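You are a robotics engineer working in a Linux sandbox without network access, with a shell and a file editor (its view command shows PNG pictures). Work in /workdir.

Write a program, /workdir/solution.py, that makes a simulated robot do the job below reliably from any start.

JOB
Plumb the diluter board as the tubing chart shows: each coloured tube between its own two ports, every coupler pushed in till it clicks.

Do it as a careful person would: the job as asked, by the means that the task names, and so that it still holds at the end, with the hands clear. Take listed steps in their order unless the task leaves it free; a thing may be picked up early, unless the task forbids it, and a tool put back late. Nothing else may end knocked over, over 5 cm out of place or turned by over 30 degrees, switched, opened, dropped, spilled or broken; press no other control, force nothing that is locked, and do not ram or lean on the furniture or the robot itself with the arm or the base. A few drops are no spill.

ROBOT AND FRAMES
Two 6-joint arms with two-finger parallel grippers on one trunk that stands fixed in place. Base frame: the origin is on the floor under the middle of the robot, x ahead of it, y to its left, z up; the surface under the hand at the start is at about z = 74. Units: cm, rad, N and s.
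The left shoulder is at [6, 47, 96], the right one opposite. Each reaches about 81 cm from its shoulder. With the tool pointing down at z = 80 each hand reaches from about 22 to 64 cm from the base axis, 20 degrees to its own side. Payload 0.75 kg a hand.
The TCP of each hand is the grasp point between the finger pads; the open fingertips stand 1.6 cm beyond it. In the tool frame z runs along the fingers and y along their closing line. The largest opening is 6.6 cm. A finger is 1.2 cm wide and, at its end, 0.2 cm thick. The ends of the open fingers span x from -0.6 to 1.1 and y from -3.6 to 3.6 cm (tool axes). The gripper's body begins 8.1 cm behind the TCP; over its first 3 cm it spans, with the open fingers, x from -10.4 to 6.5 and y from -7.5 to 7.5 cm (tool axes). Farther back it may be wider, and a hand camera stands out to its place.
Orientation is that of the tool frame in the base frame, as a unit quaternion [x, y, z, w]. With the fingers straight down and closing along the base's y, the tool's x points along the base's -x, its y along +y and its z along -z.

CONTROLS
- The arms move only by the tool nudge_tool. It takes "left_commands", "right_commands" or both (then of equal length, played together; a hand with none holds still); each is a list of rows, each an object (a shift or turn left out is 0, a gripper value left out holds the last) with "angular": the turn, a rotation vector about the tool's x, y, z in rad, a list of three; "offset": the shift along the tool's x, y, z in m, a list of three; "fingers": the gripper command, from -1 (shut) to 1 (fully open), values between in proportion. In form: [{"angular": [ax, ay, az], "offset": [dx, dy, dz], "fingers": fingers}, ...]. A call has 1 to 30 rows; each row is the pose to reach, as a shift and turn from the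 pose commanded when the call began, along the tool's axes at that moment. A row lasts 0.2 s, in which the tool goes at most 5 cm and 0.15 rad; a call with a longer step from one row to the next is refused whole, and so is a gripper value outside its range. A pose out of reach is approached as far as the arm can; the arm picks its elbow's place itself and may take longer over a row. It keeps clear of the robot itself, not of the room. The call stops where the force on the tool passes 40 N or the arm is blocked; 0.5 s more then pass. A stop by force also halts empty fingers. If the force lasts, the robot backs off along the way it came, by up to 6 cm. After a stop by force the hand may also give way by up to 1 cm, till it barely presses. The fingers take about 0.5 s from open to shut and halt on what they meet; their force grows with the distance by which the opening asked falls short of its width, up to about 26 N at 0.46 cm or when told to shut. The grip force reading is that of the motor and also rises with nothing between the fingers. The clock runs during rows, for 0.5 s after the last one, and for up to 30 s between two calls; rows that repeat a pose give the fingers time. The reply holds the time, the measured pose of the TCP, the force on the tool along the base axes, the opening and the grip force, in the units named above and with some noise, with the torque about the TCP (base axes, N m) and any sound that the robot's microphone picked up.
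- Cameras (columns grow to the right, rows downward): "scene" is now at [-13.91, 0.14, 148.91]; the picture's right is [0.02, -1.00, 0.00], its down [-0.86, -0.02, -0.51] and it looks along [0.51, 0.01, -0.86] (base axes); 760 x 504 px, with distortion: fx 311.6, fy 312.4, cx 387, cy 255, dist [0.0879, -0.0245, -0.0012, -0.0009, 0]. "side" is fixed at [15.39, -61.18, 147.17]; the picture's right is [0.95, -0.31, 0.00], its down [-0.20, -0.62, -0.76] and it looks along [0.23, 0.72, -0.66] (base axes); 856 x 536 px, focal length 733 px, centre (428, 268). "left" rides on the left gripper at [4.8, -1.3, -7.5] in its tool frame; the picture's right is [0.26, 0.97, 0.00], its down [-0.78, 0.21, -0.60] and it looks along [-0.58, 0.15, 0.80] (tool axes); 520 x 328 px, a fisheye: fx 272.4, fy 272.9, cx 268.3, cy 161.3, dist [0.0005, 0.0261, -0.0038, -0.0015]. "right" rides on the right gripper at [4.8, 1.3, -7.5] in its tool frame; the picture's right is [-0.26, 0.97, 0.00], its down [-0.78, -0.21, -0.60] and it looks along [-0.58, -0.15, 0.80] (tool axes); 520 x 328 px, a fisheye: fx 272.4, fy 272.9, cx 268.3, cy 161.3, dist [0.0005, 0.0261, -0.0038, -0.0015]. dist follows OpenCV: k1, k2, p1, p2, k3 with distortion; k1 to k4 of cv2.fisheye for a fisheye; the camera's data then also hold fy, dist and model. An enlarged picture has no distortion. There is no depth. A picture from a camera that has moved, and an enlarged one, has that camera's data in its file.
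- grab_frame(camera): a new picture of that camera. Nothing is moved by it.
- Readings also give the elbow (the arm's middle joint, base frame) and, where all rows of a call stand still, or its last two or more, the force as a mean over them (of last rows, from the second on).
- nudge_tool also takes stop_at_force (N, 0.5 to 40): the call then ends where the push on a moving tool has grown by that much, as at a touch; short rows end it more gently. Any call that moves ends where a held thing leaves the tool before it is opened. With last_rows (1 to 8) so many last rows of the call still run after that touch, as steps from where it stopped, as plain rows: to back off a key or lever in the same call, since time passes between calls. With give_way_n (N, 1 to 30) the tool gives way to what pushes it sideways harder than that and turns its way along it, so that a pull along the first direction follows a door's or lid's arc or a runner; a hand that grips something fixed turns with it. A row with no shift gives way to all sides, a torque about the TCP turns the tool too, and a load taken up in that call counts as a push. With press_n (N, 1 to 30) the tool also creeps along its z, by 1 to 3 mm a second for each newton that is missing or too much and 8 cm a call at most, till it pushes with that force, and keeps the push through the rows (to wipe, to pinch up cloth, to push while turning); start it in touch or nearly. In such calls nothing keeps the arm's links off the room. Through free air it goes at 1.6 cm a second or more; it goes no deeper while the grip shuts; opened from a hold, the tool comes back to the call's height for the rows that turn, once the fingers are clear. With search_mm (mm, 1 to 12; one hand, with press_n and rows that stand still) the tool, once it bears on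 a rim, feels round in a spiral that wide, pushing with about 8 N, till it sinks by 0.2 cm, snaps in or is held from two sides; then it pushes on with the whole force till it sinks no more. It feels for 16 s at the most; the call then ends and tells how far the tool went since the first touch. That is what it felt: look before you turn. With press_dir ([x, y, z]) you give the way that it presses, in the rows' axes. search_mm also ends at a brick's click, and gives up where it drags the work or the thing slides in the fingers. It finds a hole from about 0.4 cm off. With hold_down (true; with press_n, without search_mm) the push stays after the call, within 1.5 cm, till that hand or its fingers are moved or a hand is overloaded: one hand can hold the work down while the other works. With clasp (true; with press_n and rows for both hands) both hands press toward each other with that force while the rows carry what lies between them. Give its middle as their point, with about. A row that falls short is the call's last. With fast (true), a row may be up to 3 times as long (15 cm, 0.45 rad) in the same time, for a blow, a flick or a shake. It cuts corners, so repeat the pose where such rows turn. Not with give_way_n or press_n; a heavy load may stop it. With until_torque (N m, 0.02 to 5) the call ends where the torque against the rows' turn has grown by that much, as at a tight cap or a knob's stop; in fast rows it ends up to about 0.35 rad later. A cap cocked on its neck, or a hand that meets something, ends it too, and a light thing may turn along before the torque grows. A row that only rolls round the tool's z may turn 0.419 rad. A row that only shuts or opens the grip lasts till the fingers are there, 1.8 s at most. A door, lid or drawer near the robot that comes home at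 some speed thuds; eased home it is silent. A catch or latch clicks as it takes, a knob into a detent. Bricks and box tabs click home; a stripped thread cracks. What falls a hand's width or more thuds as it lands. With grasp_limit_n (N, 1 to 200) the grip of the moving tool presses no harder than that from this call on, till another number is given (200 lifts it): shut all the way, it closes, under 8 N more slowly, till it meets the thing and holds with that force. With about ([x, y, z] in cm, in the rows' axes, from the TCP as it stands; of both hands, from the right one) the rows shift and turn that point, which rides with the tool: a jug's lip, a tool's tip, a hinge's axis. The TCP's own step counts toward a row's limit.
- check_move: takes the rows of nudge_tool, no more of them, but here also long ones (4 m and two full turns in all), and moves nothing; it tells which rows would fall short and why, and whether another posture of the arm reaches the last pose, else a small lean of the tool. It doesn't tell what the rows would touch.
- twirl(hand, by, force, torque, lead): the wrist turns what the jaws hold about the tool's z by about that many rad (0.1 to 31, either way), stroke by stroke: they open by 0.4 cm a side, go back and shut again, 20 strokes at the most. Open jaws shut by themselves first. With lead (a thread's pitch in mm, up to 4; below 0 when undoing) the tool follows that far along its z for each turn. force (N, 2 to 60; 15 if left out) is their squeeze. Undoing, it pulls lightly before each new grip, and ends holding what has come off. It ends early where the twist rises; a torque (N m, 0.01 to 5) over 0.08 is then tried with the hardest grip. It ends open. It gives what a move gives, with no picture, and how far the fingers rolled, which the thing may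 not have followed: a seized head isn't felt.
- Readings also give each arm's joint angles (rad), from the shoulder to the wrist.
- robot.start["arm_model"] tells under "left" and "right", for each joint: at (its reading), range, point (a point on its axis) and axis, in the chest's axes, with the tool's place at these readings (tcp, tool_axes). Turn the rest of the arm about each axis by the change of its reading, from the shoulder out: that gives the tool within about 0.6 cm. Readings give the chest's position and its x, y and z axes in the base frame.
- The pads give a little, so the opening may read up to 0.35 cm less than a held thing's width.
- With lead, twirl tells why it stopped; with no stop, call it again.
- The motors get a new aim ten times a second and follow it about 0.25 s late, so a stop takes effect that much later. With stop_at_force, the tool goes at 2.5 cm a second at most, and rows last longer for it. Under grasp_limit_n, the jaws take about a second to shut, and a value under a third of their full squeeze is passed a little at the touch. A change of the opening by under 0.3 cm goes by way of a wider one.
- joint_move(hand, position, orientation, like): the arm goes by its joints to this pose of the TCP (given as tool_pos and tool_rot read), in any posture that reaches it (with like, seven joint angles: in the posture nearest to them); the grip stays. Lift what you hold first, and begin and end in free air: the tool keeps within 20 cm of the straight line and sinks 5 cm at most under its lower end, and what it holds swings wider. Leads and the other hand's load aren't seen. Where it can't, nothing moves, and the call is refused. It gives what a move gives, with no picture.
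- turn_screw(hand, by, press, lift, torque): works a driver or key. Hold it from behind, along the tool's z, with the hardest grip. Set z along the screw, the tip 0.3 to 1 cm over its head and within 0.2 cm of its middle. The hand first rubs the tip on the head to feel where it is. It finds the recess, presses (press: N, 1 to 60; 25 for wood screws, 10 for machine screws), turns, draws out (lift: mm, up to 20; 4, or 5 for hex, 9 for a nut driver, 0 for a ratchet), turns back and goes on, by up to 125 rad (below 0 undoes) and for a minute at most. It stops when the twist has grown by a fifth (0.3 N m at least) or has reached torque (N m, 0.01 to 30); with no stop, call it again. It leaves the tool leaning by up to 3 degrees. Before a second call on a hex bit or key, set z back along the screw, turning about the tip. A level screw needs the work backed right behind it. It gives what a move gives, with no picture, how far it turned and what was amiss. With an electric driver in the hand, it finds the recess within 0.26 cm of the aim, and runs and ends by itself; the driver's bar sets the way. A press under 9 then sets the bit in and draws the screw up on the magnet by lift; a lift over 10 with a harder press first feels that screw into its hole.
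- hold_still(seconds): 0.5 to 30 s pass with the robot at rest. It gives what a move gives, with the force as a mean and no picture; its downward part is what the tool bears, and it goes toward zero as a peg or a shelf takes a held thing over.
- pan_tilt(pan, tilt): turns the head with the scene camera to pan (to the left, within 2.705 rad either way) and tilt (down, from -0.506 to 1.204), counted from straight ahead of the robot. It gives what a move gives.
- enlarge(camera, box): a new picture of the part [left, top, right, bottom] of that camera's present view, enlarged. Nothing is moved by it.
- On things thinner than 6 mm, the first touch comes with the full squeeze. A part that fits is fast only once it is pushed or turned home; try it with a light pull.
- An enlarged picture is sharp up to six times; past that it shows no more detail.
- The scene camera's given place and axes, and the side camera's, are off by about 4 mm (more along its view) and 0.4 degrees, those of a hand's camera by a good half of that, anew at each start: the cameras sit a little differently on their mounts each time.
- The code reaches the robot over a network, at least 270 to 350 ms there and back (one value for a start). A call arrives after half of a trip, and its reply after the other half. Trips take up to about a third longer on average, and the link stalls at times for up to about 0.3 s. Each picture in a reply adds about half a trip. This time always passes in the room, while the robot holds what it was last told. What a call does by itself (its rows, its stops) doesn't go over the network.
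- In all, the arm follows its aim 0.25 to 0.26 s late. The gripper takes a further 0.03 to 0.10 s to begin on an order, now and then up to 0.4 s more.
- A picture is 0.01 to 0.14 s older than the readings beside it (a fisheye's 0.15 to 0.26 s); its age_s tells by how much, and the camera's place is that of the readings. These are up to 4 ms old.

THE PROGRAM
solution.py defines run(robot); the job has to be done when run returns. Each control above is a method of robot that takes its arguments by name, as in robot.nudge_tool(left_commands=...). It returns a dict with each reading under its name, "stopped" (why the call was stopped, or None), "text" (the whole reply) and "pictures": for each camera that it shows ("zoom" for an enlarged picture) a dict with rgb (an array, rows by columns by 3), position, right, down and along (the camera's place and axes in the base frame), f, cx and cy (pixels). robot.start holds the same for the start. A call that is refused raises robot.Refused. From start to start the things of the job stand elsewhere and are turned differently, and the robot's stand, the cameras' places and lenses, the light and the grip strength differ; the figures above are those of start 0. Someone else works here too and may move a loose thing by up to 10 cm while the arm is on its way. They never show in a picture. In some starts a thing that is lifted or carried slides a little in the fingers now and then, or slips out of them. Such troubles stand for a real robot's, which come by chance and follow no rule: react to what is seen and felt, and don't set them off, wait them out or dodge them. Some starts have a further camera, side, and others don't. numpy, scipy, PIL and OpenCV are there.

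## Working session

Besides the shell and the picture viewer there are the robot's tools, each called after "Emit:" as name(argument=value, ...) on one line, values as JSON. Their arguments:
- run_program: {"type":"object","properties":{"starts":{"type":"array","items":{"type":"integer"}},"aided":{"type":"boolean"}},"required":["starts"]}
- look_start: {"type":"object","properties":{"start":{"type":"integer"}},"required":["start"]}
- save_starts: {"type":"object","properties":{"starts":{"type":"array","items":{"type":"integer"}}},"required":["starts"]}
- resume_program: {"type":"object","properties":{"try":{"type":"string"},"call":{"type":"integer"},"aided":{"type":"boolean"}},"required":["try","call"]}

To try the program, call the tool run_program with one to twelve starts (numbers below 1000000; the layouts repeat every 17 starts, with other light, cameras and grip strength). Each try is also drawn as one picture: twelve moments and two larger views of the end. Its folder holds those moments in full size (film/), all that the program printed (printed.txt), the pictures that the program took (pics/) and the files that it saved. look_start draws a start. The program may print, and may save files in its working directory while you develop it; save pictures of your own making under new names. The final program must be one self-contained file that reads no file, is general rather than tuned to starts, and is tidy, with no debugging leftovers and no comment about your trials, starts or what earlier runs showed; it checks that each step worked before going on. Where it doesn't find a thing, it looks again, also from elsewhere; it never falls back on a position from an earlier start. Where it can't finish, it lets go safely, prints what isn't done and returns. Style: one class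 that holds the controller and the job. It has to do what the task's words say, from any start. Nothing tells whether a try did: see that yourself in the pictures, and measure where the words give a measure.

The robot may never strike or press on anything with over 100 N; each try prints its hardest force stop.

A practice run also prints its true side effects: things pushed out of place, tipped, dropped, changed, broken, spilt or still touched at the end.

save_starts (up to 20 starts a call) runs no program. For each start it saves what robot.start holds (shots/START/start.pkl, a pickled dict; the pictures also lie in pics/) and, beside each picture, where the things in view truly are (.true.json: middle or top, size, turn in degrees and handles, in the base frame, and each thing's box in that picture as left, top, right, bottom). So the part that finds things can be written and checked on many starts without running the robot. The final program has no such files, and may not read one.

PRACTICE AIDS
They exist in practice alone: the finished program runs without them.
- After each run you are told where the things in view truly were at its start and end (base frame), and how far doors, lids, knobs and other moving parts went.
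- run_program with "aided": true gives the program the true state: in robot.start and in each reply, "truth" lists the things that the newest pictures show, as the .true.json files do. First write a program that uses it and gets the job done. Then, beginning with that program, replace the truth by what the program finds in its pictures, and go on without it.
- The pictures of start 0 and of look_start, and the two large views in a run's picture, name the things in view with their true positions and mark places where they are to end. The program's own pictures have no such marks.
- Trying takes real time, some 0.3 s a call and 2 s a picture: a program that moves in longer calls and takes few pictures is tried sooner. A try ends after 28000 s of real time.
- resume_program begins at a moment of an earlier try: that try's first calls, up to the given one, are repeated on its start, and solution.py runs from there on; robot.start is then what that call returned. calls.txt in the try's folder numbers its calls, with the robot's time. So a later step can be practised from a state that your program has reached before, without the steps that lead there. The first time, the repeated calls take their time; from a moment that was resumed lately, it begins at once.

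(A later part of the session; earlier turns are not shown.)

```bash
cd /workdir; cat src/d_job.py
```

```text
# ---------------------------------------------------------------- the job

PLAY = np.array([0.002, 0.013, 0.009, 0.010, 0.004, 0.005])    # joints' lag from friction
TIMINGS = ((0.05, 0.55, 0.35, 1.0), (0.05, 0.95, 0.05, 0.95), (0.45, 1.0, 0.0, 0.6))
TRIES_PER_TUBE = 10


class Plumber:
    """Finds the board, the chart and the tubes, and plugs the couplers in one at a time.

    Places are those that the scene camera sees; drift is what each arm's readings add to them.
    """

    def __init__(self, robot):
        self.robot = robot
        self.readings = dict(robot.start)
        self.lenses = robot.start["pictures"]
        self.drift = {hand: np.zeros(3) for hand in SIDE}
        self.lead = {hand: np.zeros(6) for hand in SIDE}
        self.mount = {hand: inverse(self.tool(hand)) @ camera_pose(self.lenses[hand])
                      for hand in SIDE}
        self.cast = {}
        self.board = None
        self.chart = {}
        self.seated = {}
        self.loose = {colour: [] for colour in COLOURS}
        self.lying = {colour: np.zeros((0, 3)) for colour in COLOURS}
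        self.length = dict.fromkeys(COLOURS, 20.0)
        self.failures = []

    # ------------------------------------------------------------ moving

    def call(self, control, **arguments):
        reply = getattr(self.robot, control)(**arguments)
        self.readings.update(reply)
        return reply

    def tool(self, hand):
        return pose_of(self.readings[f"{hand}_tool_pos"] - self.drift[hand],
                       Rotation.from_quat(self.readings[f"{hand}_tool_rot"]).as_matrix())

    def opening(self, hand):
        return self.readings[f"{hand}_grip_width"]

    def joints(self, hand, pose):
        return joints_for(hand, shifted(pose, self.drift[hand]))

    def follow(self, hand, path, opening=None, **options):
        """Take the tool through the poses, each joint led by its lag. False if it was stopped."""
        lead = self.lead[hand]
        targets = [self.joints(hand, pose) for pose in [self.tool(hand), *path]]
        aims = [targets[0] + lead]
        for before, target in zip(targets, targets[1:]):
            lead = np.where(np.abs(target - before) > 8e-4, np.sign(target - before) * PLAY, lead)
            aims.append(target + lead)
        aims_at = [tool_at(hand, aim) for aim in aims]
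        origin = aims_at[0]
        poses = [pose for a, b in zip(aims_at, aims_at[1:]) for pose in straight(a, b, 4.8, 0.12)]
        while poses:
            steps = list(itertools.takewhile(lambda step: np.linalg.norm(rotvec_of(step)) < 2.0,
                                             [inverse(origin) @ pose for pose in poses[:30]]))
            rows = [{"offset": list(step[:3, 3] / 100), "angular": list(rotvec_of(step))}
                    for step in steps]
            if opening is not None:
                rows[0]["fingers"] = opening / 3.3 - 1
            if self.call("nudge_tool", **{f"{hand}_commands": rows}, **options)["stopped"]:
                self.lead[hand] = np.zeros(6)
                return False
            origin, poses = poses[len(rows) - 1], poses[len(rows):]
        reached = self.joints(hand, self.tool(hand))
        self.lead[hand] = np.where(np.abs(reached - targets[0]) > 2e-3, lead,
                                   np.clip(aims[-1] - reached, -PLAY, PLAY))
        return True

    def slide(self, hand, goal, opening=None, stride=2.5):
        """A straight move. False if it is out of reach or was stopped."""
        path = straight(self.tool(hand), goal, stride)
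        return self.strain(hand, path, slack=0.09) < np.inf and self.follow(hand, path, opening)

    def settle(self, hand, goal, within=0.15, opening=None):
        """A straight move, made again while the tool rests too far from the goal."""
        for _ in range(3):
            if not self.slide(hand, goal, opening, stride=1.2):
                return False
            if distance(self.tool(hand)[:3, 3], goal[:3, 3]) < within:
                break
        return True

    def grip(self, hand, opening):
        self.call("nudge_tool", **{f"{hand}_commands": [{"fingers": opening / 3.3 - 1}]})

    def travel(self, hand, goal, opening=WIDE_OPENING):
        """Take the empty hand to a pose by its joints, over whatever is in the way."""
        first, last = self.joints(hand, self.tool(hand)), self.joints(hand, goal)
        count = int(np.abs(last - first).max() / 0.09) + 12
        shares = np.linspace(0, 1, count)[1:, None]
        ways = []
        for hop, wait in ((0, 0), (0.15, 0), (0.2, 0.15), (0.35, 0.2), (0.5, 0.25)):
            joints = first + (last - first) * ramp(shares, wait, 1 - wait)
            joints[:, 1:2] -= hop * ramp(np.minimum(shares, 1 - shares), 0, 0.25)
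            path = [shifted(tool_at(hand, row), -self.drift[hand]) for row in joints]
            crowding = self.crowding(hand, path[1:-1], opening, room=2.0)
            ways.append((min(crowding, 100 - hop) + hop, path))
            if crowding == 0:
                break
        return self.follow(hand, min(ways, key=lambda way: way[0])[1], opening)

    def park(self, hand):
        """Take the hand out of the scene camera's view of the table."""
        goal = pose_of([28, 45 * SIDE[hand], 102], axes(-UP, level(np.pi)))
        for _ in range(3):
            if distance(self.tool(hand)[:3, 3], goal[:3, 3]) < 5 or self.travel(hand, goal):
                return

    # ------------------------------------------------------------ looking

    def look(self, camera, place, points):
        """An enlarged picture of these points by a camera that is now at this place."""
        lens = self.lenses[camera]
        local = unit(carry(inverse(place), points))
        off_axis = np.arccos(local[:, 2:])
        radius = off_axis if lens.get("model") == "fisheye" else np.tan(off_axis)
        pixels = unit(local[:, :2] + 1e-9) * radius * lens["f"] + [lens["cx"], lens["cy"]]
        size = np.array(lens["rgb"].shape[1::-1])
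        low = np.clip(pixels.min(axis=0), 0, size - 60)
        high = np.clip(pixels.max(axis=0), low + 60, size)
        shot = self.call("enlarge", camera=camera,
                         box=[int(edge) for edge in (*low, *high)])["pictures"]["zoom"]
        picture = develop(shot, place, self.cast.get(camera))
        self.cast[camera] = picture["cast"]
        return picture

    def hand_look(self, hand, points, margin):
        place = self.tool(hand) @ self.mount[hand]
        corners = np.array([(x, y, 0) for x in (-1, 1) for y in (-1, 1)]) @ place[:3, :3].T
        around = np.reshape(points, (-1, 1, 3)) + margin * corners
        picture = self.look(hand, place, around.reshape(-1, 3))
        return picture, finger_cover(picture, self.tool(hand), self.opening(hand))

    def aim_head(self, pan, tilt):
        self.call("pan_tilt", pan=pan, tilt=tilt)
        self.head = camera_pose(self.call("grab_frame", camera="scene")["pictures"]["scene"])

    def scene_look(self, frame, xs, ys, zs):
        return self.look("scene", self.head, carry(frame, list(itertools.product(xs, ys, zs))))

    def find_board_and_chart(self):
        for pan, tilt in ((0, 0.85), (0.15, 0.75), (-0.15, 0.95), (0, 0.7)):
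            self.cast.pop("scene", None)
            self.aim_head(pan, tilt)
            board, match = find_board(self.scene_look(np.eye(4), (28, 72), (-40, 40), [TABLE_Z]))
            if match > 0.3:
                self.board = board
                self.chart = read_chart(self.scene_look(board, [17], (-32, 32), (70, 104)), board)
                if self.chart:
                    return True
        return False

    def port(self, name, z=PORT_Z):
        return carry(self.board, [*PORTS[name], z])

    def calibrate(self, hand):
        """Set the hand's camera by its fingers, and the arm's drift by two rings on the board."""
        rings = [self.port(name) for name, (_, y) in PORTS.items() if y * SIDE[hand] > 15]
        middle = np.mean(rings, axis=0)
        toward = heading_of(middle - shoulder(hand))
        fingers_seen = False
        for height, swing in ((7, 0), (9, 0.4), (6, -0.4), (11, 0)):
            self.travel(hand, pose_of(middle + height * UP + 1.5 * level(toward + swing),
                                      axes(-UP, -level(toward + swing))), 3.6)
            if not fingers_seen:
                tool = self.tool(hand)
                picture, _ = self.hand_look(hand, carry(tool, [0, 0, 0.5]), 4.0)
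                shift, on_edge = fit_fingers(picture, tool, self.opening(hand))
                fingers_seen = on_edge > 0.6
                self.mount[hand] = shifted(self.mount[hand], -shift * fingers_seen)
            picture, hidden = self.hand_look(hand, rings, 5.0)
            guess, _ = climb(lambda trials: sum(ring_scores(picture, ring + trials) for ring in rings),
                             scattered([4, 4, 3], 20000), np.full(3, 0.15))
            fits = [fit_port(picture, ring + guess, 0.6, hidden) for ring in rings]
            if fingers_seen and all(match > 0.3 and on_edge > 0.6 for *_, match, on_edge in fits):
                self.drift[hand] += np.mean([fit[0] for fit in fits], axis=0) - middle
                return True
        return False

    def anchor(self, colour):
        """The centre of this tube's coupler that is already plugged in, or None."""
        ports = [name for name in self.chart[colour] if name in self.seated]
        return self.port(ports[0], SEATED_Z) if ports else None

    def open_ports(self, colour):
        return [name for name in self.chart[colour] if name not in self.seated]

    def survey(self):
        """Find every loose coupler and tube in a fresh overview."""
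        picture = self.scene_look(self.board, (-31, 16), (-42, 29), [TABLE_Z])
        depth = distance(self.board[:3, 3] + TABLE_Z * UP, picture["eye"]) - 6
        table = cover(picture, [carry(self.board, list(itertools.product(
            (-33, 11), (-42, 29), [TABLE_Z])))])
        fittings = cover(picture, [carry(self.board, [*place, z] + circle(1.1, 12))
                                   for place in (*PORT_XY, KNOB) for z in (PORT_Z, 79)])
        for colour in COLOURS:
            wanted = len(self.open_ports(colour))
            self.loose[colour], self.lying[colour] = [], np.zeros((0, 3))
            if not wanted:
                continue
            anchor = self.anchor(colour)
            like = likeness(picture, colour, depth) * table
            if colour == "black":
                like = like * (1 - fittings)
            found = [resting_coupler(picture, like, self.board, pixel, anchor)
                     for pixel in thick_spots(like, 0.7 * picture["f"] / depth, 16)]
            for coupler, match in sorted(found, key=lambda item: -item[1]):
                others = [centre for centre, _ in self.loose[colour]]
                if (match > 0.6 and len(others) < wanted
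                        and all(distance(coupler[0], other) > 5 for other in others)
                        and (anchor is None or angle_between(
                            coupler[0] - picture["eye"], anchor - picture["eye"]) * depth > 3)):
                    self.loose[colour].append(coupler)
            if anchor is None:
                pixels = np.argwhere(cv2.erode(like, np.ones((2, 2))) > 0.7)[::3, ::-1]
                points = at_height(picture, pixels.reshape(-1, 2), 74.5)
                self.lying[colour] = points[~self.on_board(points)]
            if len(self.loose[colour]) == 2:
                span = distance(self.loose[colour][0][0], self.loose[colour][1][0])
                self.length[colour] = max(self.length[colour], span)

    def on_board(self, points):
        return (np.abs(carry(inverse(self.board), points)[..., :2] - [2, 0]) < [10.6, 23]).all(axis=-1)

    # ------------------------------------------------------------ planning

    def strain(self, hand, poses, slack=0.0):
        """A cost for nearness to the joints' limits; infinite where the arm can't follow."""
        joints = np.array([self.joints(hand, pose) for pose in poses])
        margins = np.minimum(joints - JOINTS_LOW, JOINTS_HIGH - joints)
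        if margins.min() < -slack or np.abs(np.diff(joints, axis=0)).max(initial=0) > 0.6:
            return np.inf
        return 2 * float(ramp(margins, 0.35, 0).max(axis=0).sum())

    def arches(self):
        """Points along the tubes that stand on the board."""
        points = [np.zeros((0, 3))]
        for colour, names in self.chart.items():
            ends = [(self.port(name, SEATED_Z), -UP) for name in names if name in self.seated]
            if len(ends) == 2:
                points.append(arch(*ends, self.length[colour]))
            elif ends:
                points.append(ends[0][0] + np.outer(np.arange(2.5, 8), UP))
        return np.concatenate(points)

    def crowding(self, hand, poses, opening, held=None, tubes=None, room=1.0):
        """A cost for the hand's nearness to things; infinite where it would hit a solid one."""
        if self.board is None:
            return 0.0 if min(pose[2, 3] for pose in poses) > 92 else np.inf
        body = gripper_points(opening)
        if held is not None:
            body = np.concatenate([body, held[0] + np.outer([0.7, 1.5, TIP + 0.2], held[1])])
        wanted = room * np.clip(0.25 * (1.6 - body[:, 2]), 0.15, 1.5) + (room - 1)
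        points = np.array([carry(pose, body) for pose in poses])
        plugs = [(x - 0.8, x + 0.8, y - 0.8, y + 0.8, SEATED_Z + TIP + 0.3)
                 for x, y in (PORTS[name] for name in self.seated)]
        gaps = solid_gaps(carry(inverse(self.board), points), np.array([*BOARD_PARTS, *plugs]))
        deck = np.maximum(points[..., 0] + self.drift[hand][0] - DECK_X, points[..., 2] - DECK_Z)
        gaps = np.minimum(gaps, deck)
        if gaps.min() < 0:
            return np.inf
        cost = 4 * float(ramp(gaps / wanted, 1, 0).max())
        soft = self.arches() if tubes is None else np.concatenate([self.arches(), tubes])
        if len(soft):
            near = gripper_tree(opening).query([carry(inverse(pose), soft) for pose in poses],
                                               distance_upper_bound=3)[0]
            stiffness = 0.4 + ramp(soft[:, 2], 86, 81)
            cost += float((ramp(near, 0.8 + 0.7 * room, 0.5) * stiffness).sum(axis=1).max())
        return cost

    def snagging(self, colour, grasp):
        """A cost for other tubes that the fingers would meet or catch in this grasp."""
        others = carry(inverse(grasp), np.concatenate(
            [points for other, points in self.lying.items() if other != colour]))
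        if not len(others):
            return 0.0
        near = min(gripper_tree(width).query(others)[0].min() for width in (HELD_WIDTH, PICK_OPENING))
        return 9 * float(ramp(near, 0.9, 0.2))

    def grasps(self, hand, colour, coupler, angles=(GRIP_ANGLE,)):
        """The ways in which this hand can take the coupler, each with its cost."""
        centre, axis = coupler
        anchor = self.anchor(colour)
        tube = None if anchor is None else arch((anchor, -UP), coupler, self.length[colour])[:-5]
        standing = ramp(abs(axis[2]), 0.15, 0.5)
        rolls = np.radians(np.arange(-120, 121, 15)) if standing else [0.0]
        for angle, roll in itertools.product(angles, rolls):
            inward = turn(axis * roll) @ axes(axis, [1e-3, 0, -1])[:, 0]
            grasp = grasp_pose(centre, axis, inward, angle)
            poses = [backed_off(grasp, back) for back in (0, 2, 4, 6)]
            cost = self.strain(hand, poses) + 0.8 * roll ** 2
            if cost < np.inf:
                cost += self.crowding(hand, poses, PICK_OPENING, tubes=tube)
            if cost < np.inf:
                repeats = sum(distance(failed[:3, 3], grasp[:3, 3]) < 2
                              and angle_between(failed[:3, 2], grasp[:3, 2]) < 0.4
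                              for failed in self.failures)
                yield cost + self.snagging(colour, grasp) + 2.5 * repeats, grasp

    def pluggings(self, hand, colour, name, held, other_end):
        """The headings on which this hand can plug the held coupler in, each with its cost."""
        seat = self.port(name, SEATED_Z)
        tube = arch((seat, -UP), other_end, self.length[colour])[5:]
        for heading in np.radians(np.arange(-180, 180, 10)):
            final = posed_upright(held, seat, heading)
            poses = [final, shifted(final, 2 * UP), shifted(final, (HOVER_Z - SEATED_Z) * UP),
                     shifted(final, UP - 4 * final[:3, 2])]
            cost = self.strain(hand, poses)
            if cost < np.inf:
                backward = abs(wrapped(heading_of(other_end[0] - seat) - heading))
                cost += self.crowding(hand, poses, PICK_OPENING, tubes=tube)
                cost += 4 * ramp(backward, 1.4, np.pi)
            if cost < np.inf:
                yield cost, heading

    def routes(self, colour, centre, other, name):
        """Ways for a coupler to go to a port: (cost, stops, where the other end will be)."""
        anchor, hover = self.anchor(colour), self.port(name, HOVER_Z)
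        length = self.length[colour]
        if anchor is None:
            x, y = PORTS[name]
            detours = [[]] + [[carry(self.board, [front, np.clip(y + side, -30, 25), 80.5])]
                              for front in (-14, -22) for side in (-8, 0, 8)]
        else:
            radius = max(9.0, (distance(centre[:2], anchor[:2]) + distance(hover[:2], anchor[:2])) / 2)
            halfway = unit(unit((centre - anchor) * [1, 1, 0]) + unit((hover - anchor) * [1, 1, 0]))
            detours = [[]] + [[(anchor + sign * radius * halfway) * [1, 1, 0] + HOVER_Z * UP]
                              for sign in (1, -1)]
        for detour in detours:
            stops = [*detour, hover]
            line = along_line([centre, *stops], 30)
            cost = 0.03 * np.linalg.norm(np.diff(line, axis=0), axis=1).sum()
            if anchor is None:
                end = trailed(other, [centre, *stops], length)
                x, y, _ = carry(inverse(self.board), end)
                second = next(self.port(port) for port in self.chart[colour] if port != name)
                swing = abs(wrapped(heading_of(end - hover) - heading_of(second - hover)))
                cost += 8 * ramp(x, -14, -8) + 4 * ramp(x, -24, -29) + 4 * ramp(abs(y), 20, 27)
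                cost += 1.5 * swing
                yield cost, stops, (end + 1.8 * UP, 0.6 * unit((end - hover) * [1, 1, 0]) - 0.8 * UP)
            else:
                closest = np.linalg.norm((line - anchor)[:, :2], axis=1).min()
                cost += 6 * ramp(closest, min(9, distance(hover[:2], anchor[:2])), 2)
                yield cost, stops, (anchor, -UP)

    def transport(self, hand, start, held, stops, heading):
        """The best path that brings the held coupler by the stops, upright, and its cost."""
        centre, axis = carry(start, held[0]), start[:3, :3] @ held[1]
        tilt = swing_onto(axis, -UP)
        yaw = wrapped(heading - heading_of(turn(tilt) @ start[:3, 2]))
        best = np.inf, None
        for extra, timing in itertools.product((0, 3.5, 8), TIMINGS):
            if best[0] < 0.6 * extra + 0.5:
                break
            lift = max(2.5, (81.0 if self.on_board(centre) else 78.5) + extra - centre[2])
            rise = straight(start, shifted(start, lift * UP), 1.5)
            high = [stop + extra * UP for stop in stops]
            path = rise + carrying(rise[-1], held[0], high, tilt, yaw, timing)
            if extra:
                path += straight(path[-1], shifted(path[-1], -extra * UP), 1.5)
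            cost = 0.6 * extra + self.strain(hand, path)
            if cost < best[0]:
                cost += self.crowding(hand, path[len(rise) - 1::2], HELD_WIDTH, held)
            if cost < best[0]:
                best = cost, path
        return best

    def deliveries(self, hand, colour, start, held, other):
        """The ways to bring a held coupler to an open port: (cost, port, stops, heading)."""
        centre, axis = carry(start, held[0]), start[:3, :3] @ held[1]
        natural = heading_of(turn(swing_onto(axis, -UP)) @ start[:3, 2])
        for name in self.open_ports(colour):
            routes = sorted(self.routes(colour, centre, other, name), key=lambda route: route[0])[:3]
            for cost, heading in self.pluggings(hand, colour, name, held, routes[0][2]):
                for route_cost, stops, _ in routes:
                    twist = 0.7 * wrapped(heading - natural) ** 2
                    yield cost + route_cost + twist, name, stops, heading

    def best_delivery(self, options):
        """Of (cost, hand, start, held, port, stops, heading), the best one that can be carried out.

        Returns its full cost, the option and its path."""
        best = np.inf, None, None
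        for option in sorted(options, key=lambda option: option[0])[:60]:
            cost, hand, start, held, _, stops, heading = option
            if cost > best[0] - 1.0:
                break
            extra, path = self.transport(hand, start, held, stops, heading)
            if cost + extra < best[0]:
                best = cost + extra, option, path
        return best

    def other_end(self, colour, coupler):
        """The centre of the tube's other loose coupler, or a guess at it."""
        centre, axis = coupler
        others = [other for other, _ in self.loose[colour] if distance(other, centre) > 6]
        return others[0] if others else centre - self.length[colour] * axis

    def plan_plugging(self, colour):
        """The best way to plug in one loose coupler of this colour."""
        options = []
        for hand, coupler in itertools.product(SIDE, self.loose[colour]):
            other = self.other_end(colour, coupler)
            for cost, grasp in sorted(self.grasps(hand, colour, coupler), key=lambda g: g[0])[:6]:
                held = carry(inverse(grasp), coupler[0]), coupler[1] @ grasp[:3, :3]
                options += [(cost + more, hand, grasp, held, *way)
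                            for more, *way in self.deliveries(hand, colour, grasp, held, other)]
        return self.best_delivery(options)

    # ------------------------------------------------------------ handling a coupler

    def find_coupler(self, hand, colour, coupler, reach, lean):
        """The coupler near this guess as the hand's camera shows it, or None."""
        picture, hidden = self.hand_look(hand, coupler[0] - 0.3 * coupler[1], 2.9 + reach)
        centre, axis, match, on_edge = fit_coupler(picture, colour, *coupler, reach, lean, hidden)
        return (centre, axis) if match > 0.45 and on_edge > 0.5 else None

    def pick(self, hand, colour, grasp, held):
        """Take the coupler in this grasp. Returns where it sits in the tool frame, or None."""
        coupler = carry(grasp, held[0]), grasp[:3, :3] @ held[1]
        angle = angle_between(held[1], UP)
        if not self.travel(hand, backed_off(grasp, 6)):
            return None
        for reach, lean, back in ((2.5, 0.45, 2.2), (0.8, 0.15, 0), (0.5, 0.1, 0), (0.4, 0.1, 0)):
            seen = self.find_coupler(hand, colour, coupler, reach, lean)
            if seen is None:
                return None
            centre, axis = seen
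            if abs(axis[2]) < 0.2:
                axis = unit(axis * [1, 1, 0])
                inward = -UP
            else:
                inward = axes(axis, grasp[:3, 2])[:, 0]
            coupler, grasp = seen, grasp_pose(centre, axis, inward, angle)
            if distance(grasp[:3, 3], self.tool(hand)[:3, 3]) < 0.25:
                break
            if not self.settle(hand, backed_off(grasp, back), 0.15 + 0.2 * back, PICK_OPENING):
                return None
        self.grip(hand, 0)
        if not 1.0 < self.opening(hand) < 1.5:
            return None
        tool = self.tool(hand)
        return carry(inverse(tool), coupler[0]) * [1, 0, 1], unit(coupler[1] @ tool[:3, :3] * [1, 0, 1])

    def holding(self, hand):
        return 0.95 < self.opening(hand) < 1.6

    def in_hand(self, hand, colour, picture, hidden, held):
        """Where the held coupler now sits in the tool frame, or None if that isn't clear."""
        tool = self.tool(hand)
        for reach, lean in ((0.3, 0.1), (1.2, 0.5)):
            centre, axis, match, on_edge = fit_coupler(
                picture, colour, carry(tool, held[0]), tool[:3, :3] @ held[1], reach, lean, hidden)
            if match > 0.3 and on_edge > 0.6:
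                return carry(inverse(tool), centre), axis @ tool[:3, :3]
        return None

    def line_up(self, hand, colour, name, held):
        """Bring the stem just over the port's hole and square to it. Returns the port as seen."""
        port, reach, sightings = self.port(name), 2.2, []
        for _ in range(3):
            tool = self.tool(hand)
            picture, hidden = self.hand_look(hand, [carry(tool, held[0] - 0.8 * held[1]), port],
                                             1.6 + 0.7 * reach)
            sightings = sightings[-2:] + [self.in_hand(hand, colour, picture, hidden, held) or held]
            held = np.mean(sightings, axis=0)
            port, normal, match, on_edge = fit_port(picture, port, reach, hidden)
            if match < 0.3 or on_edge < 0.6:
                return None
            reach = 0.6
            rotation = turn(swing_onto(tool[:3, :3] @ held[1], -normal)) @ tool[:3, :3]
            goal = pose_of(port - rotation @ (held[0] + TIP * held[1]), rotation)
            if not self.settle(hand, shifted(goal, 1.2 * normal), 0.2):
                return None
        self.settle(hand, shifted(goal, 0.35 * normal), 0.15)
        return port, normal, held

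    def press(self, hand, direction, force, **options):
        """Push along a direction. True if the coupler clicked."""
        reply = self.call("nudge_tool", **{f"{hand}_commands": [{}] * 10}, press_n=force,
                          press_dir=list(direction @ self.tool(hand)[:3, :3]), **options)
        self.lead[hand] = np.zeros(6)
        return "snap" in reply["text"]

    def plug(self, hand, colour, name, held):
        """Push the held coupler, now over its port, home. True if it clicked."""
        for _ in range(3):
            seen = self.line_up(hand, colour, name, held)
            if seen is None:
                return False
            port, normal, held = seen
            over = self.tool(hand)
            self.slide(hand, shifted(over, -0.9 * normal), stride=0.3)
            if self.press(hand, -normal, 15, search_mm=4) or self.press(hand, -normal, 21):
                self.seated[name] = colour
                self.press(hand, -normal, 1)
                return True
            self.settle(hand, shifted(over, 1.5 * normal), 0.4)
            if not self.holding(hand):
                break
        return False

    def let_go(self, hand):
        self.grip(hand, PICK_OPENING)
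        tool = self.tool(hand)
        self.slide(hand, shifted(tool, UP - 4 * tool[:3, 2]))

    def advance(self, colour):
        """Plug in one more coupler of this colour."""
        _, option, _ = self.plan_plugging(colour)
        if option is None:
            return
        _, hand, grasp, held, *_ = option
        other = self.other_end(colour, (carry(grasp, held[0]), grasp[:3, :3] @ held[1]))
        held = self.pick(hand, colour, grasp, held)
        done = False
        if held is not None:
            start = self.tool(hand)
            _, option, path = self.best_delivery(
                [(cost, hand, start, held, *way)
                 for cost, *way in self.deliveries(hand, colour, start, held, other)])
            done = (path is not None and self.follow(hand, path) and self.holding(hand)
                    and self.plug(hand, colour, option[4], held))
        if not done:
            self.failures.append(grasp)
        self.let_go(hand)
        self.park(hand)

    # ------------------------------------------------------------ the whole job

    def run(self):
        for hand in SIDE:
            self.park(hand)
        if not self.find_board_and_chart():
            print("Nothing done: the board or its chart wasn't found.")
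            return
        for hand in SIDE:
            self.calibrate(hand)
            self.park(hand)
        order = sorted(COLOURS, key=lambda colour: -max(PORTS[name][0] for name in self.chart[colour]))
        for colour in order:
            for _ in range(4):
                if not self.open_ports(colour):
                    break
                self.survey()
                self.advance(colour)
        missing = [name for name in PORTS if name not in self.seated]
        print("Not plugged in: " + ", ".join(missing) if missing else "All ten couplers clicked home.")


def run(robot):
    Plumber(robot).run()
```

```bash
cd /workdir; for f in dev/s.py dev/v.py dev/j1.py dev/j3.py dev/j4.py dev/r2.py dev/r1.py dev/fits.py dev/p1.py dev/env.py; do echo "=== $f"; cat $f; done; ls runs; ls runs/013_start6
```

```text
=== dev/s.py
import sys,re
# compact trace:  s.py run [from to]
for run in sys.argv[1].split(','):
  print('=====',run)
  a=float(sys.argv[2]) if len(sys.argv)>2 else None; b=float(sys.argv[3]) if len(sys.argv)>3 else 1e9
  for l in open('/workdir/runs/%s/trace.txt'%run):
    m=re.match(r'\s*([\d.]+) #(\d+)\s+(.*)',l)
    if not m: print(l.rstrip()[:200]); continue
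    t=float(m[1]); s=m[3]
    if a is not None:
        if a<=t<=b and 'in_hand' not in s[:12]: print(m[1],'#'+m[2],re.sub(r'\s+',' ',s).replace('[ ','[').replace(' ]',']')[:210])
        continue
    if s.startswith(('> advance','< plan_','< pick','< line_up None','< plug ','!!','END','< calibrate','< shift','Trace')) or 'STOPPED' in s:
        s=re.sub(r'\s+',' ',s).replace('[ ','[').replace(' ]',']')
        s=re.sub(r'; the commanded pose is now the measured one|nudge_tool |\(\d+\.\ds cpu\)','',s)
        print(m[1],'#'+m[2],s[:170])
=== dev/v.py
import sys,glob; sys.path.insert(0,'/workdir/dev')
from m import montage
import cv2
# v.py run a-b,c,... cols size
run=sys.argv[1]; ids=[]
for p in sys.argv[2].split(','):
    a,*b=p.split('-'); ids+=range(int(a),int((b or [a])[0])+1)
cols=int(sys.argv[3]) if len(sys.argv)>3 else 5; size=int(sys.argv[4]) if len(sys.argv)>4 else 300
ims=[]
for i in ids:
    im=cv2.imread('/workdir/runs/%s/dbg/%03d.jpg'%(run,i))
    if im is not None: ims.append(cv2.resize(im,None,fx=size/max(im.shape),fy=size/max(im.shape),interpolation=cv2.INTER_AREA))
montage(ims,'/workdir/view/a.png',cols)
=== dev/j1.py
exec(open('/workdir/dev/env.py').read())
def calls(run):
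    f=open('/workdir/runs/%s/calls.pkl'%run,'rb')
    while True:
        try: yield pickle.load(f)
        except EOFError: return
def jac(h,q):
    T0=tool_at(h,q); J=[]
    for d in np.eye(6)*1e-5:
        T1=tool_at(h,q+d); J.append(np.r_[(T1[:3,3]-T0[:3,3])/100,rotvec_of(T1@inverse(T0))]/1e-5)
    return np.array(J).T
def data(run):
    st=pickle.load(open('/workdir/shots/%d/start.pkl'%(int(run.split('start')[1])%17),'rb'))
    cmd={h:T(st,h) for h in SIDE}; q0={h:joints_for(h,cmd[h]) for h in SIDE}; ok={h:True for h in SIDE}
    for n,(c,k,r) in enumerate(calls(run)):
        if c!='nudge_tool': continue
        h='left' if 'left_commands' in k else 'right'; row=k[h+'_commands'][-1]
        cmd[h]=cmd[h]@pose_of(np.array(row.get('offset',[0,0,0]))*100,turn(row.get('angular',[0,0,0])))
        q=joints_for(h,T(r,h))
        if r['stopped']: cmd[h]=T(r,h); ok[h]='force' not in r['stopped'] or True; kind='stop'
        elif 'press_n' in k or 'out of reach' in r['text']: ok[h]=False; kind='press'
        else: kind='move'
        tau=jac(h,q).T@np.r_[r[h+'_contact_force'],r[h+'_wrist_torque']]
        yield n+1,h,kind,ok[h],q,q-q0[h],joints_for(h,cmd[h])-q,tau,r
        q0[h]=q
if __name__=='__main__':
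    for run in ['013_start1','013_start6','013_start10','013_start12']:
      for hh in SIDE:
        D=[d for d in data(run) if d[3] and d[2]=='move' and d[1]==hh]
        L=np.array([d[6] for d in D]); TA=np.array([d[7] for d in D])
        print(run,hh,len(D))
        fit=[np.polyfit(TA[:,j],L[:,j],1) for j in range(6)]
        print(' mrad/Nm',np.array([f[0]*1e3 for f in fit]),'off',np.array([f[1]*1e3 for f in fit]),'res',np.array([np.std(L[:,j]-np.polyval(fit[j],TA[:,j]))*1e3 for j in range(6)]),'std',L.std(0)*1e3)
    for d in list(data('013_start6'))[:50]:
        print(d[0],d[1][0],d[2],d[3],'dq',(d[5]*1e3).round().astype(int),'lag',(d[6]*1e3).round(1),'tau',d[7])
=== dev/j3.py
exec(open('/workdir/dev/j1.py').read().split("if __name__")[0])
for run in sorted(glob.glob('/workdir/runs/'+sys.argv[1]+'*')):
    run=run.split('/')[-1]; print(run); prev=None
    for n,(c,k,r) in enumerate(calls(run)):
        if c!='nudge_tool': continue
        h='left' if 'left_commands' in k else 'right'
        if k.get('press_n',0)>2:
            A,B=T(prev,h),T(r,h); w=np.degrees(rotvec_of(B@inverse(A))); hd=heading_of(A[:3,2]); Rz=turn([0,0,-hd])
            print(' #%d'%(n+1),h[0],k['press_n'],'S' if 'search_mm' in k else ' ','%4.1fs'%(r['t']-prev['t']),'hd %4.0f'%np.degrees(hd),'move',Rz@(B[:3,3]-A[:3,3]),'rot',(Rz@w).round(1),'F',(Rz@r[h+'_contact_force']).round(),'M',Rz@r[h+'_wrist_torque'],'w',r[h+'_grip_width'],'sank' if r['stopped'] else '','SNAP' if 'snap' in r['text'] else '')
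        prev=r
=== dev/j4.py
exec(open('/workdir/dev/j1.py').read().split("if __name__")[0])
from scipy.optimize import least_squares
out=pickle.load(open('/workdir/runs/014_start6/out.pkl','rb'))[:45]
L=np.array([o[0]-o[1] for o in out]); W=np.array([o[2] for o in out])
X=np.c_[L,np.ones(len(L))]; A=np.linalg.lstsq(X,W,rcond=None)[0]; print(A.T,'res',(X@A-W).std(0))
J=jac('left',out[0][1]); print(J); print('inv',np.linalg.inv(J.T)); print('pinv v',np.linalg.pinv(J[:3].T))
for name in ('pinv','damp'):
  def model(p):
    K=p[:6]; tau=-L*K
    if name=='pinv': return tau@np.linalg.pinv(J[:3].T).T+p[6:9]
    S=np.diag([1,1,1,p[9],p[9],p[9]]); M=J.T@S
    return (tau@(S@np.linalg.solve(M.T@M+p[10]**2*np.eye(6),M.T)).T)[:,:3]+p[6:9]
  r=least_squares(lambda p:(model(p)-W[:,:3]).ravel(),[100,200,200,50,50,10,0,0,0,0.1,0.03]); print(name,r.x,r.fun.std())
=== dev/r2.py
RESUME=('013_start6',45)
def DEV_RUN(P):
    h='left'; q0=P.joints(h,P.tool(h)); cur=tool_at(h,q0); out=[]
    def to(q):
        nonlocal cur
        g=tool_at(h,q); rows=[{'offset':list((inverse(cur)@p)[:3,3]/100),'angular':list(rotvec_of(inverse(cur)@p))} for p in straight(cur,g,0.5,0.03)]
        r=P.call('nudge_tool',left_commands=rows+rows[-1:]*3); cur=g if not r['stopped'] else P.tool(h)
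        out.append((q,P.joints(h,P.tool(h)),np.r_[r[h+'_mean force'] if h+'_mean force' in r else r[h+'_contact_force'],r[h+'_wrist_torque']],r['stopped']))
        note('cmd',(q-q0)*1e3,'got',(out[-1][1]-q0)*1e3,'w',out[-1][2],r['stopped'])
    for j,d in enumerate([.02,.04,.035,.04,.04,.06]):
        for s in (.5,1,0,-.5,-1,0): to(q0+np.eye(6)[j]*d*s)
    base=tool_at(h,q0)
    for dz in (-0.5,-1,-1.5,-2,-2.5,0,1,2,2.5,3,3.5,4,4.5): to(joints_for(h,shifted(base,dz*UP)))
    pickle.dump(out,open('out.pkl','wb'))
=== dev/r1.py
def DEV_RUN(P):
    for hand in SIDE: P.park(hand)
    P.find_board_and_chart(); note(P.board, P.chart)
    for hand in SIDE:
        P.calibrate(hand); note('drift', P.drift[hand]); P.park(hand)
    for colour in ['blue','blue']:
        P.survey(); P.advance(colour)
=== dev/fits.py
exec(open('/workdir/dev/j1.py').read().split("if __name__")[0])
def pic(run,i):
    lens,png,place,cast,truth,rd,drift,board=pickle.load(open('/workdir/runs/%s/dbg/%03d.pkl'%(run,i),'rb'))
    p=develop(dict(lens,rgb=cv2.imdecode(png,1)),place,cast); p.update(id=i,truth=truth,rd=rd,drift=drift,board=board); return p
def fits(run):
    f=open('/workdir/runs/%s/dbg/fits.pkl'%run,'rb')
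    while True:
        try: name,i,a,r=pickle.load(f)
        except EOFError: return
        a=[cv2.imdecode(x,0).astype(np.float32)/255 if isinstance(x,np.ndarray) and x.dtype==np.uint8 else x for x in a]
        yield name,i,a,r
def toolof(p):
    h=min(SIDE,key=lambda h:distance(p['rd'][h+'_tool_pos'],p['eye'])); return h,shifted(T(p['rd'],h),-p['drift'][h])
def crop(im,p,P,half,scale):
    u=project(p,P); M=np.float32([[scale,0,half*scale-u[0]*scale],[0,scale,half*scale-u[1]*scale]])
    return cv2.warpAffine(im,M,(2*half*scale,2*half*scale),flags=cv2.INTER_CUBIC),M
=== dev/p1.py
exec(open('/workdir/dev/env.py').read())
import json
CH={'blue': ['splitter A', 'filter in'], 'green': ['filter out', 'valve in'], 'red': ['splitter B', 'capillary in'], 'yellow': ['mixer B', 'valve out'], 'black': ['mixer A', 'capillary out']}
class R: pass
def make(i):
    r=R(); r.start=pickle.load(open(f'/workdir/shots/{i}/start.pkl','rb')); P=Plumber(r); P.chart=CH
    th=json.load(open(f'/workdir/shots/{i}/pics/000_scene.true.json'))['things']
    c=r.start['pictures']['scene']; K=np.array([[c['f'],0,c['cx']],[0,c.get('fy',c['f']),c['cy']],[0,0,1]])
    und=cv2.undistort(c['rgb'],K,np.array(c['dist'],float)); B,m=find_board(develop(dict(c,rgb=und),camera_pose(c)))
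    P.board=board_pose([51.2 if B[0,3]<53.7 else 56.2,round((B[1,3]-1)/5)*5+1,0])
    for col in COLOURS:
        cs=[t for t in th if t['name']==col+' coupler']
        if len(cs)<2: print('missing',i,col); continue
        a,b=[np.array(t['centre']) for t in cs]; P.loose[col]=[(a+[0,0,.05],unit(a-b)),(b+[0,0,.05],unit(b-a))]; P.length[col]=distance(a,b)
        P.lying[col]=np.linspace(a,b,80)-[0,0,0.2]
    return P
def short(n): return ''.join(w[0].upper() for w in n.split())
if __name__=='__main__':
  for i in ([int(a) for a in sys.argv[1:]] or range(17)):
    P=make(i); print('== start',i,P.board[:2,3])
    for col in ['blue','green','black','red','yellow']:
        out=[]
        for k in range(2):
            t0=time.time(); cost,o,path=P.plan_plugging(col)
            if o is None:
                out.append('NONE')
                for n in CH[col]: P.seated[n]=col
                break
            c0,hand,g,held,name,stops,hd=o; cen=carry(g,held[0])
            out.append('%5.1f(%4.1f) %s %s->%s h%4.0f st%d zmax%.0f %.1fs'%(cost,c0,hand[0],carry(inverse(P.board),cen)[:2].round(),short(name),np.degrees(hd),len(stops),max(p[2,3] for p in path),time.time()-t0))
            if k==0:
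                e=trailed(P.other_end(col,(cen,UP)),[cen,*stops],P.length[col]); P.loose[col]=[(e+1.85*UP,0.6*unit((e-stops[-1])*[1,1,0])-0.8*UP)]
            P.seated[name]=col
        P.lying[col]=np.zeros((0,3))
        print('  %-6s'%col,' | '.join(out))
=== dev/env.py
import sys,glob,time,pickle; sys.path.insert(0,'/workdir/dev')
for f in sorted(glob.glob('/workdir/src/*.py')): exec(compile(open(f).read(),f,'exec'))
from logs import *
from m import montage
np.set_printoptions(precision=2, suppress=True, linewidth=200)
def T(s,h): return pose_of(s[h+'_tool_pos'],Rotation.from_quat(s[h+'_tool_rot']).as_matrix())
def bgr(p): return np.ascontiguousarray((np.clip(p['rgb']/max(0.3,np.percentile(p['rgb'],99)),0,1)**0.85*255).astype(np.uint8)[...,::-1])
def dots(im,p,P,c=(255,0,255),r=1):
    for u in project(p,np.reshape(P,(-1,3))): cv2.circle(im,tuple(np.round(u*16).astype(int)),int(r*16),c,-1,cv2.LINE_AA,4)
002_start0
003_start0
004_start0
005_start0
006_start0
007_start0
008_start0
009_start0
010_start1
010_start11
010_start13
010_start3
010_start4
010_start7
010_start8
010_start9
011_start0
011_start1
011_start2
011_start4
012_start0
012_start1
013_start1
013_start10
013_start12
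013_start6
014_start6
calls.pkl
calls.txt
dbg
film
film.png
pics
printed.txt
solution.py
trace.txt
```

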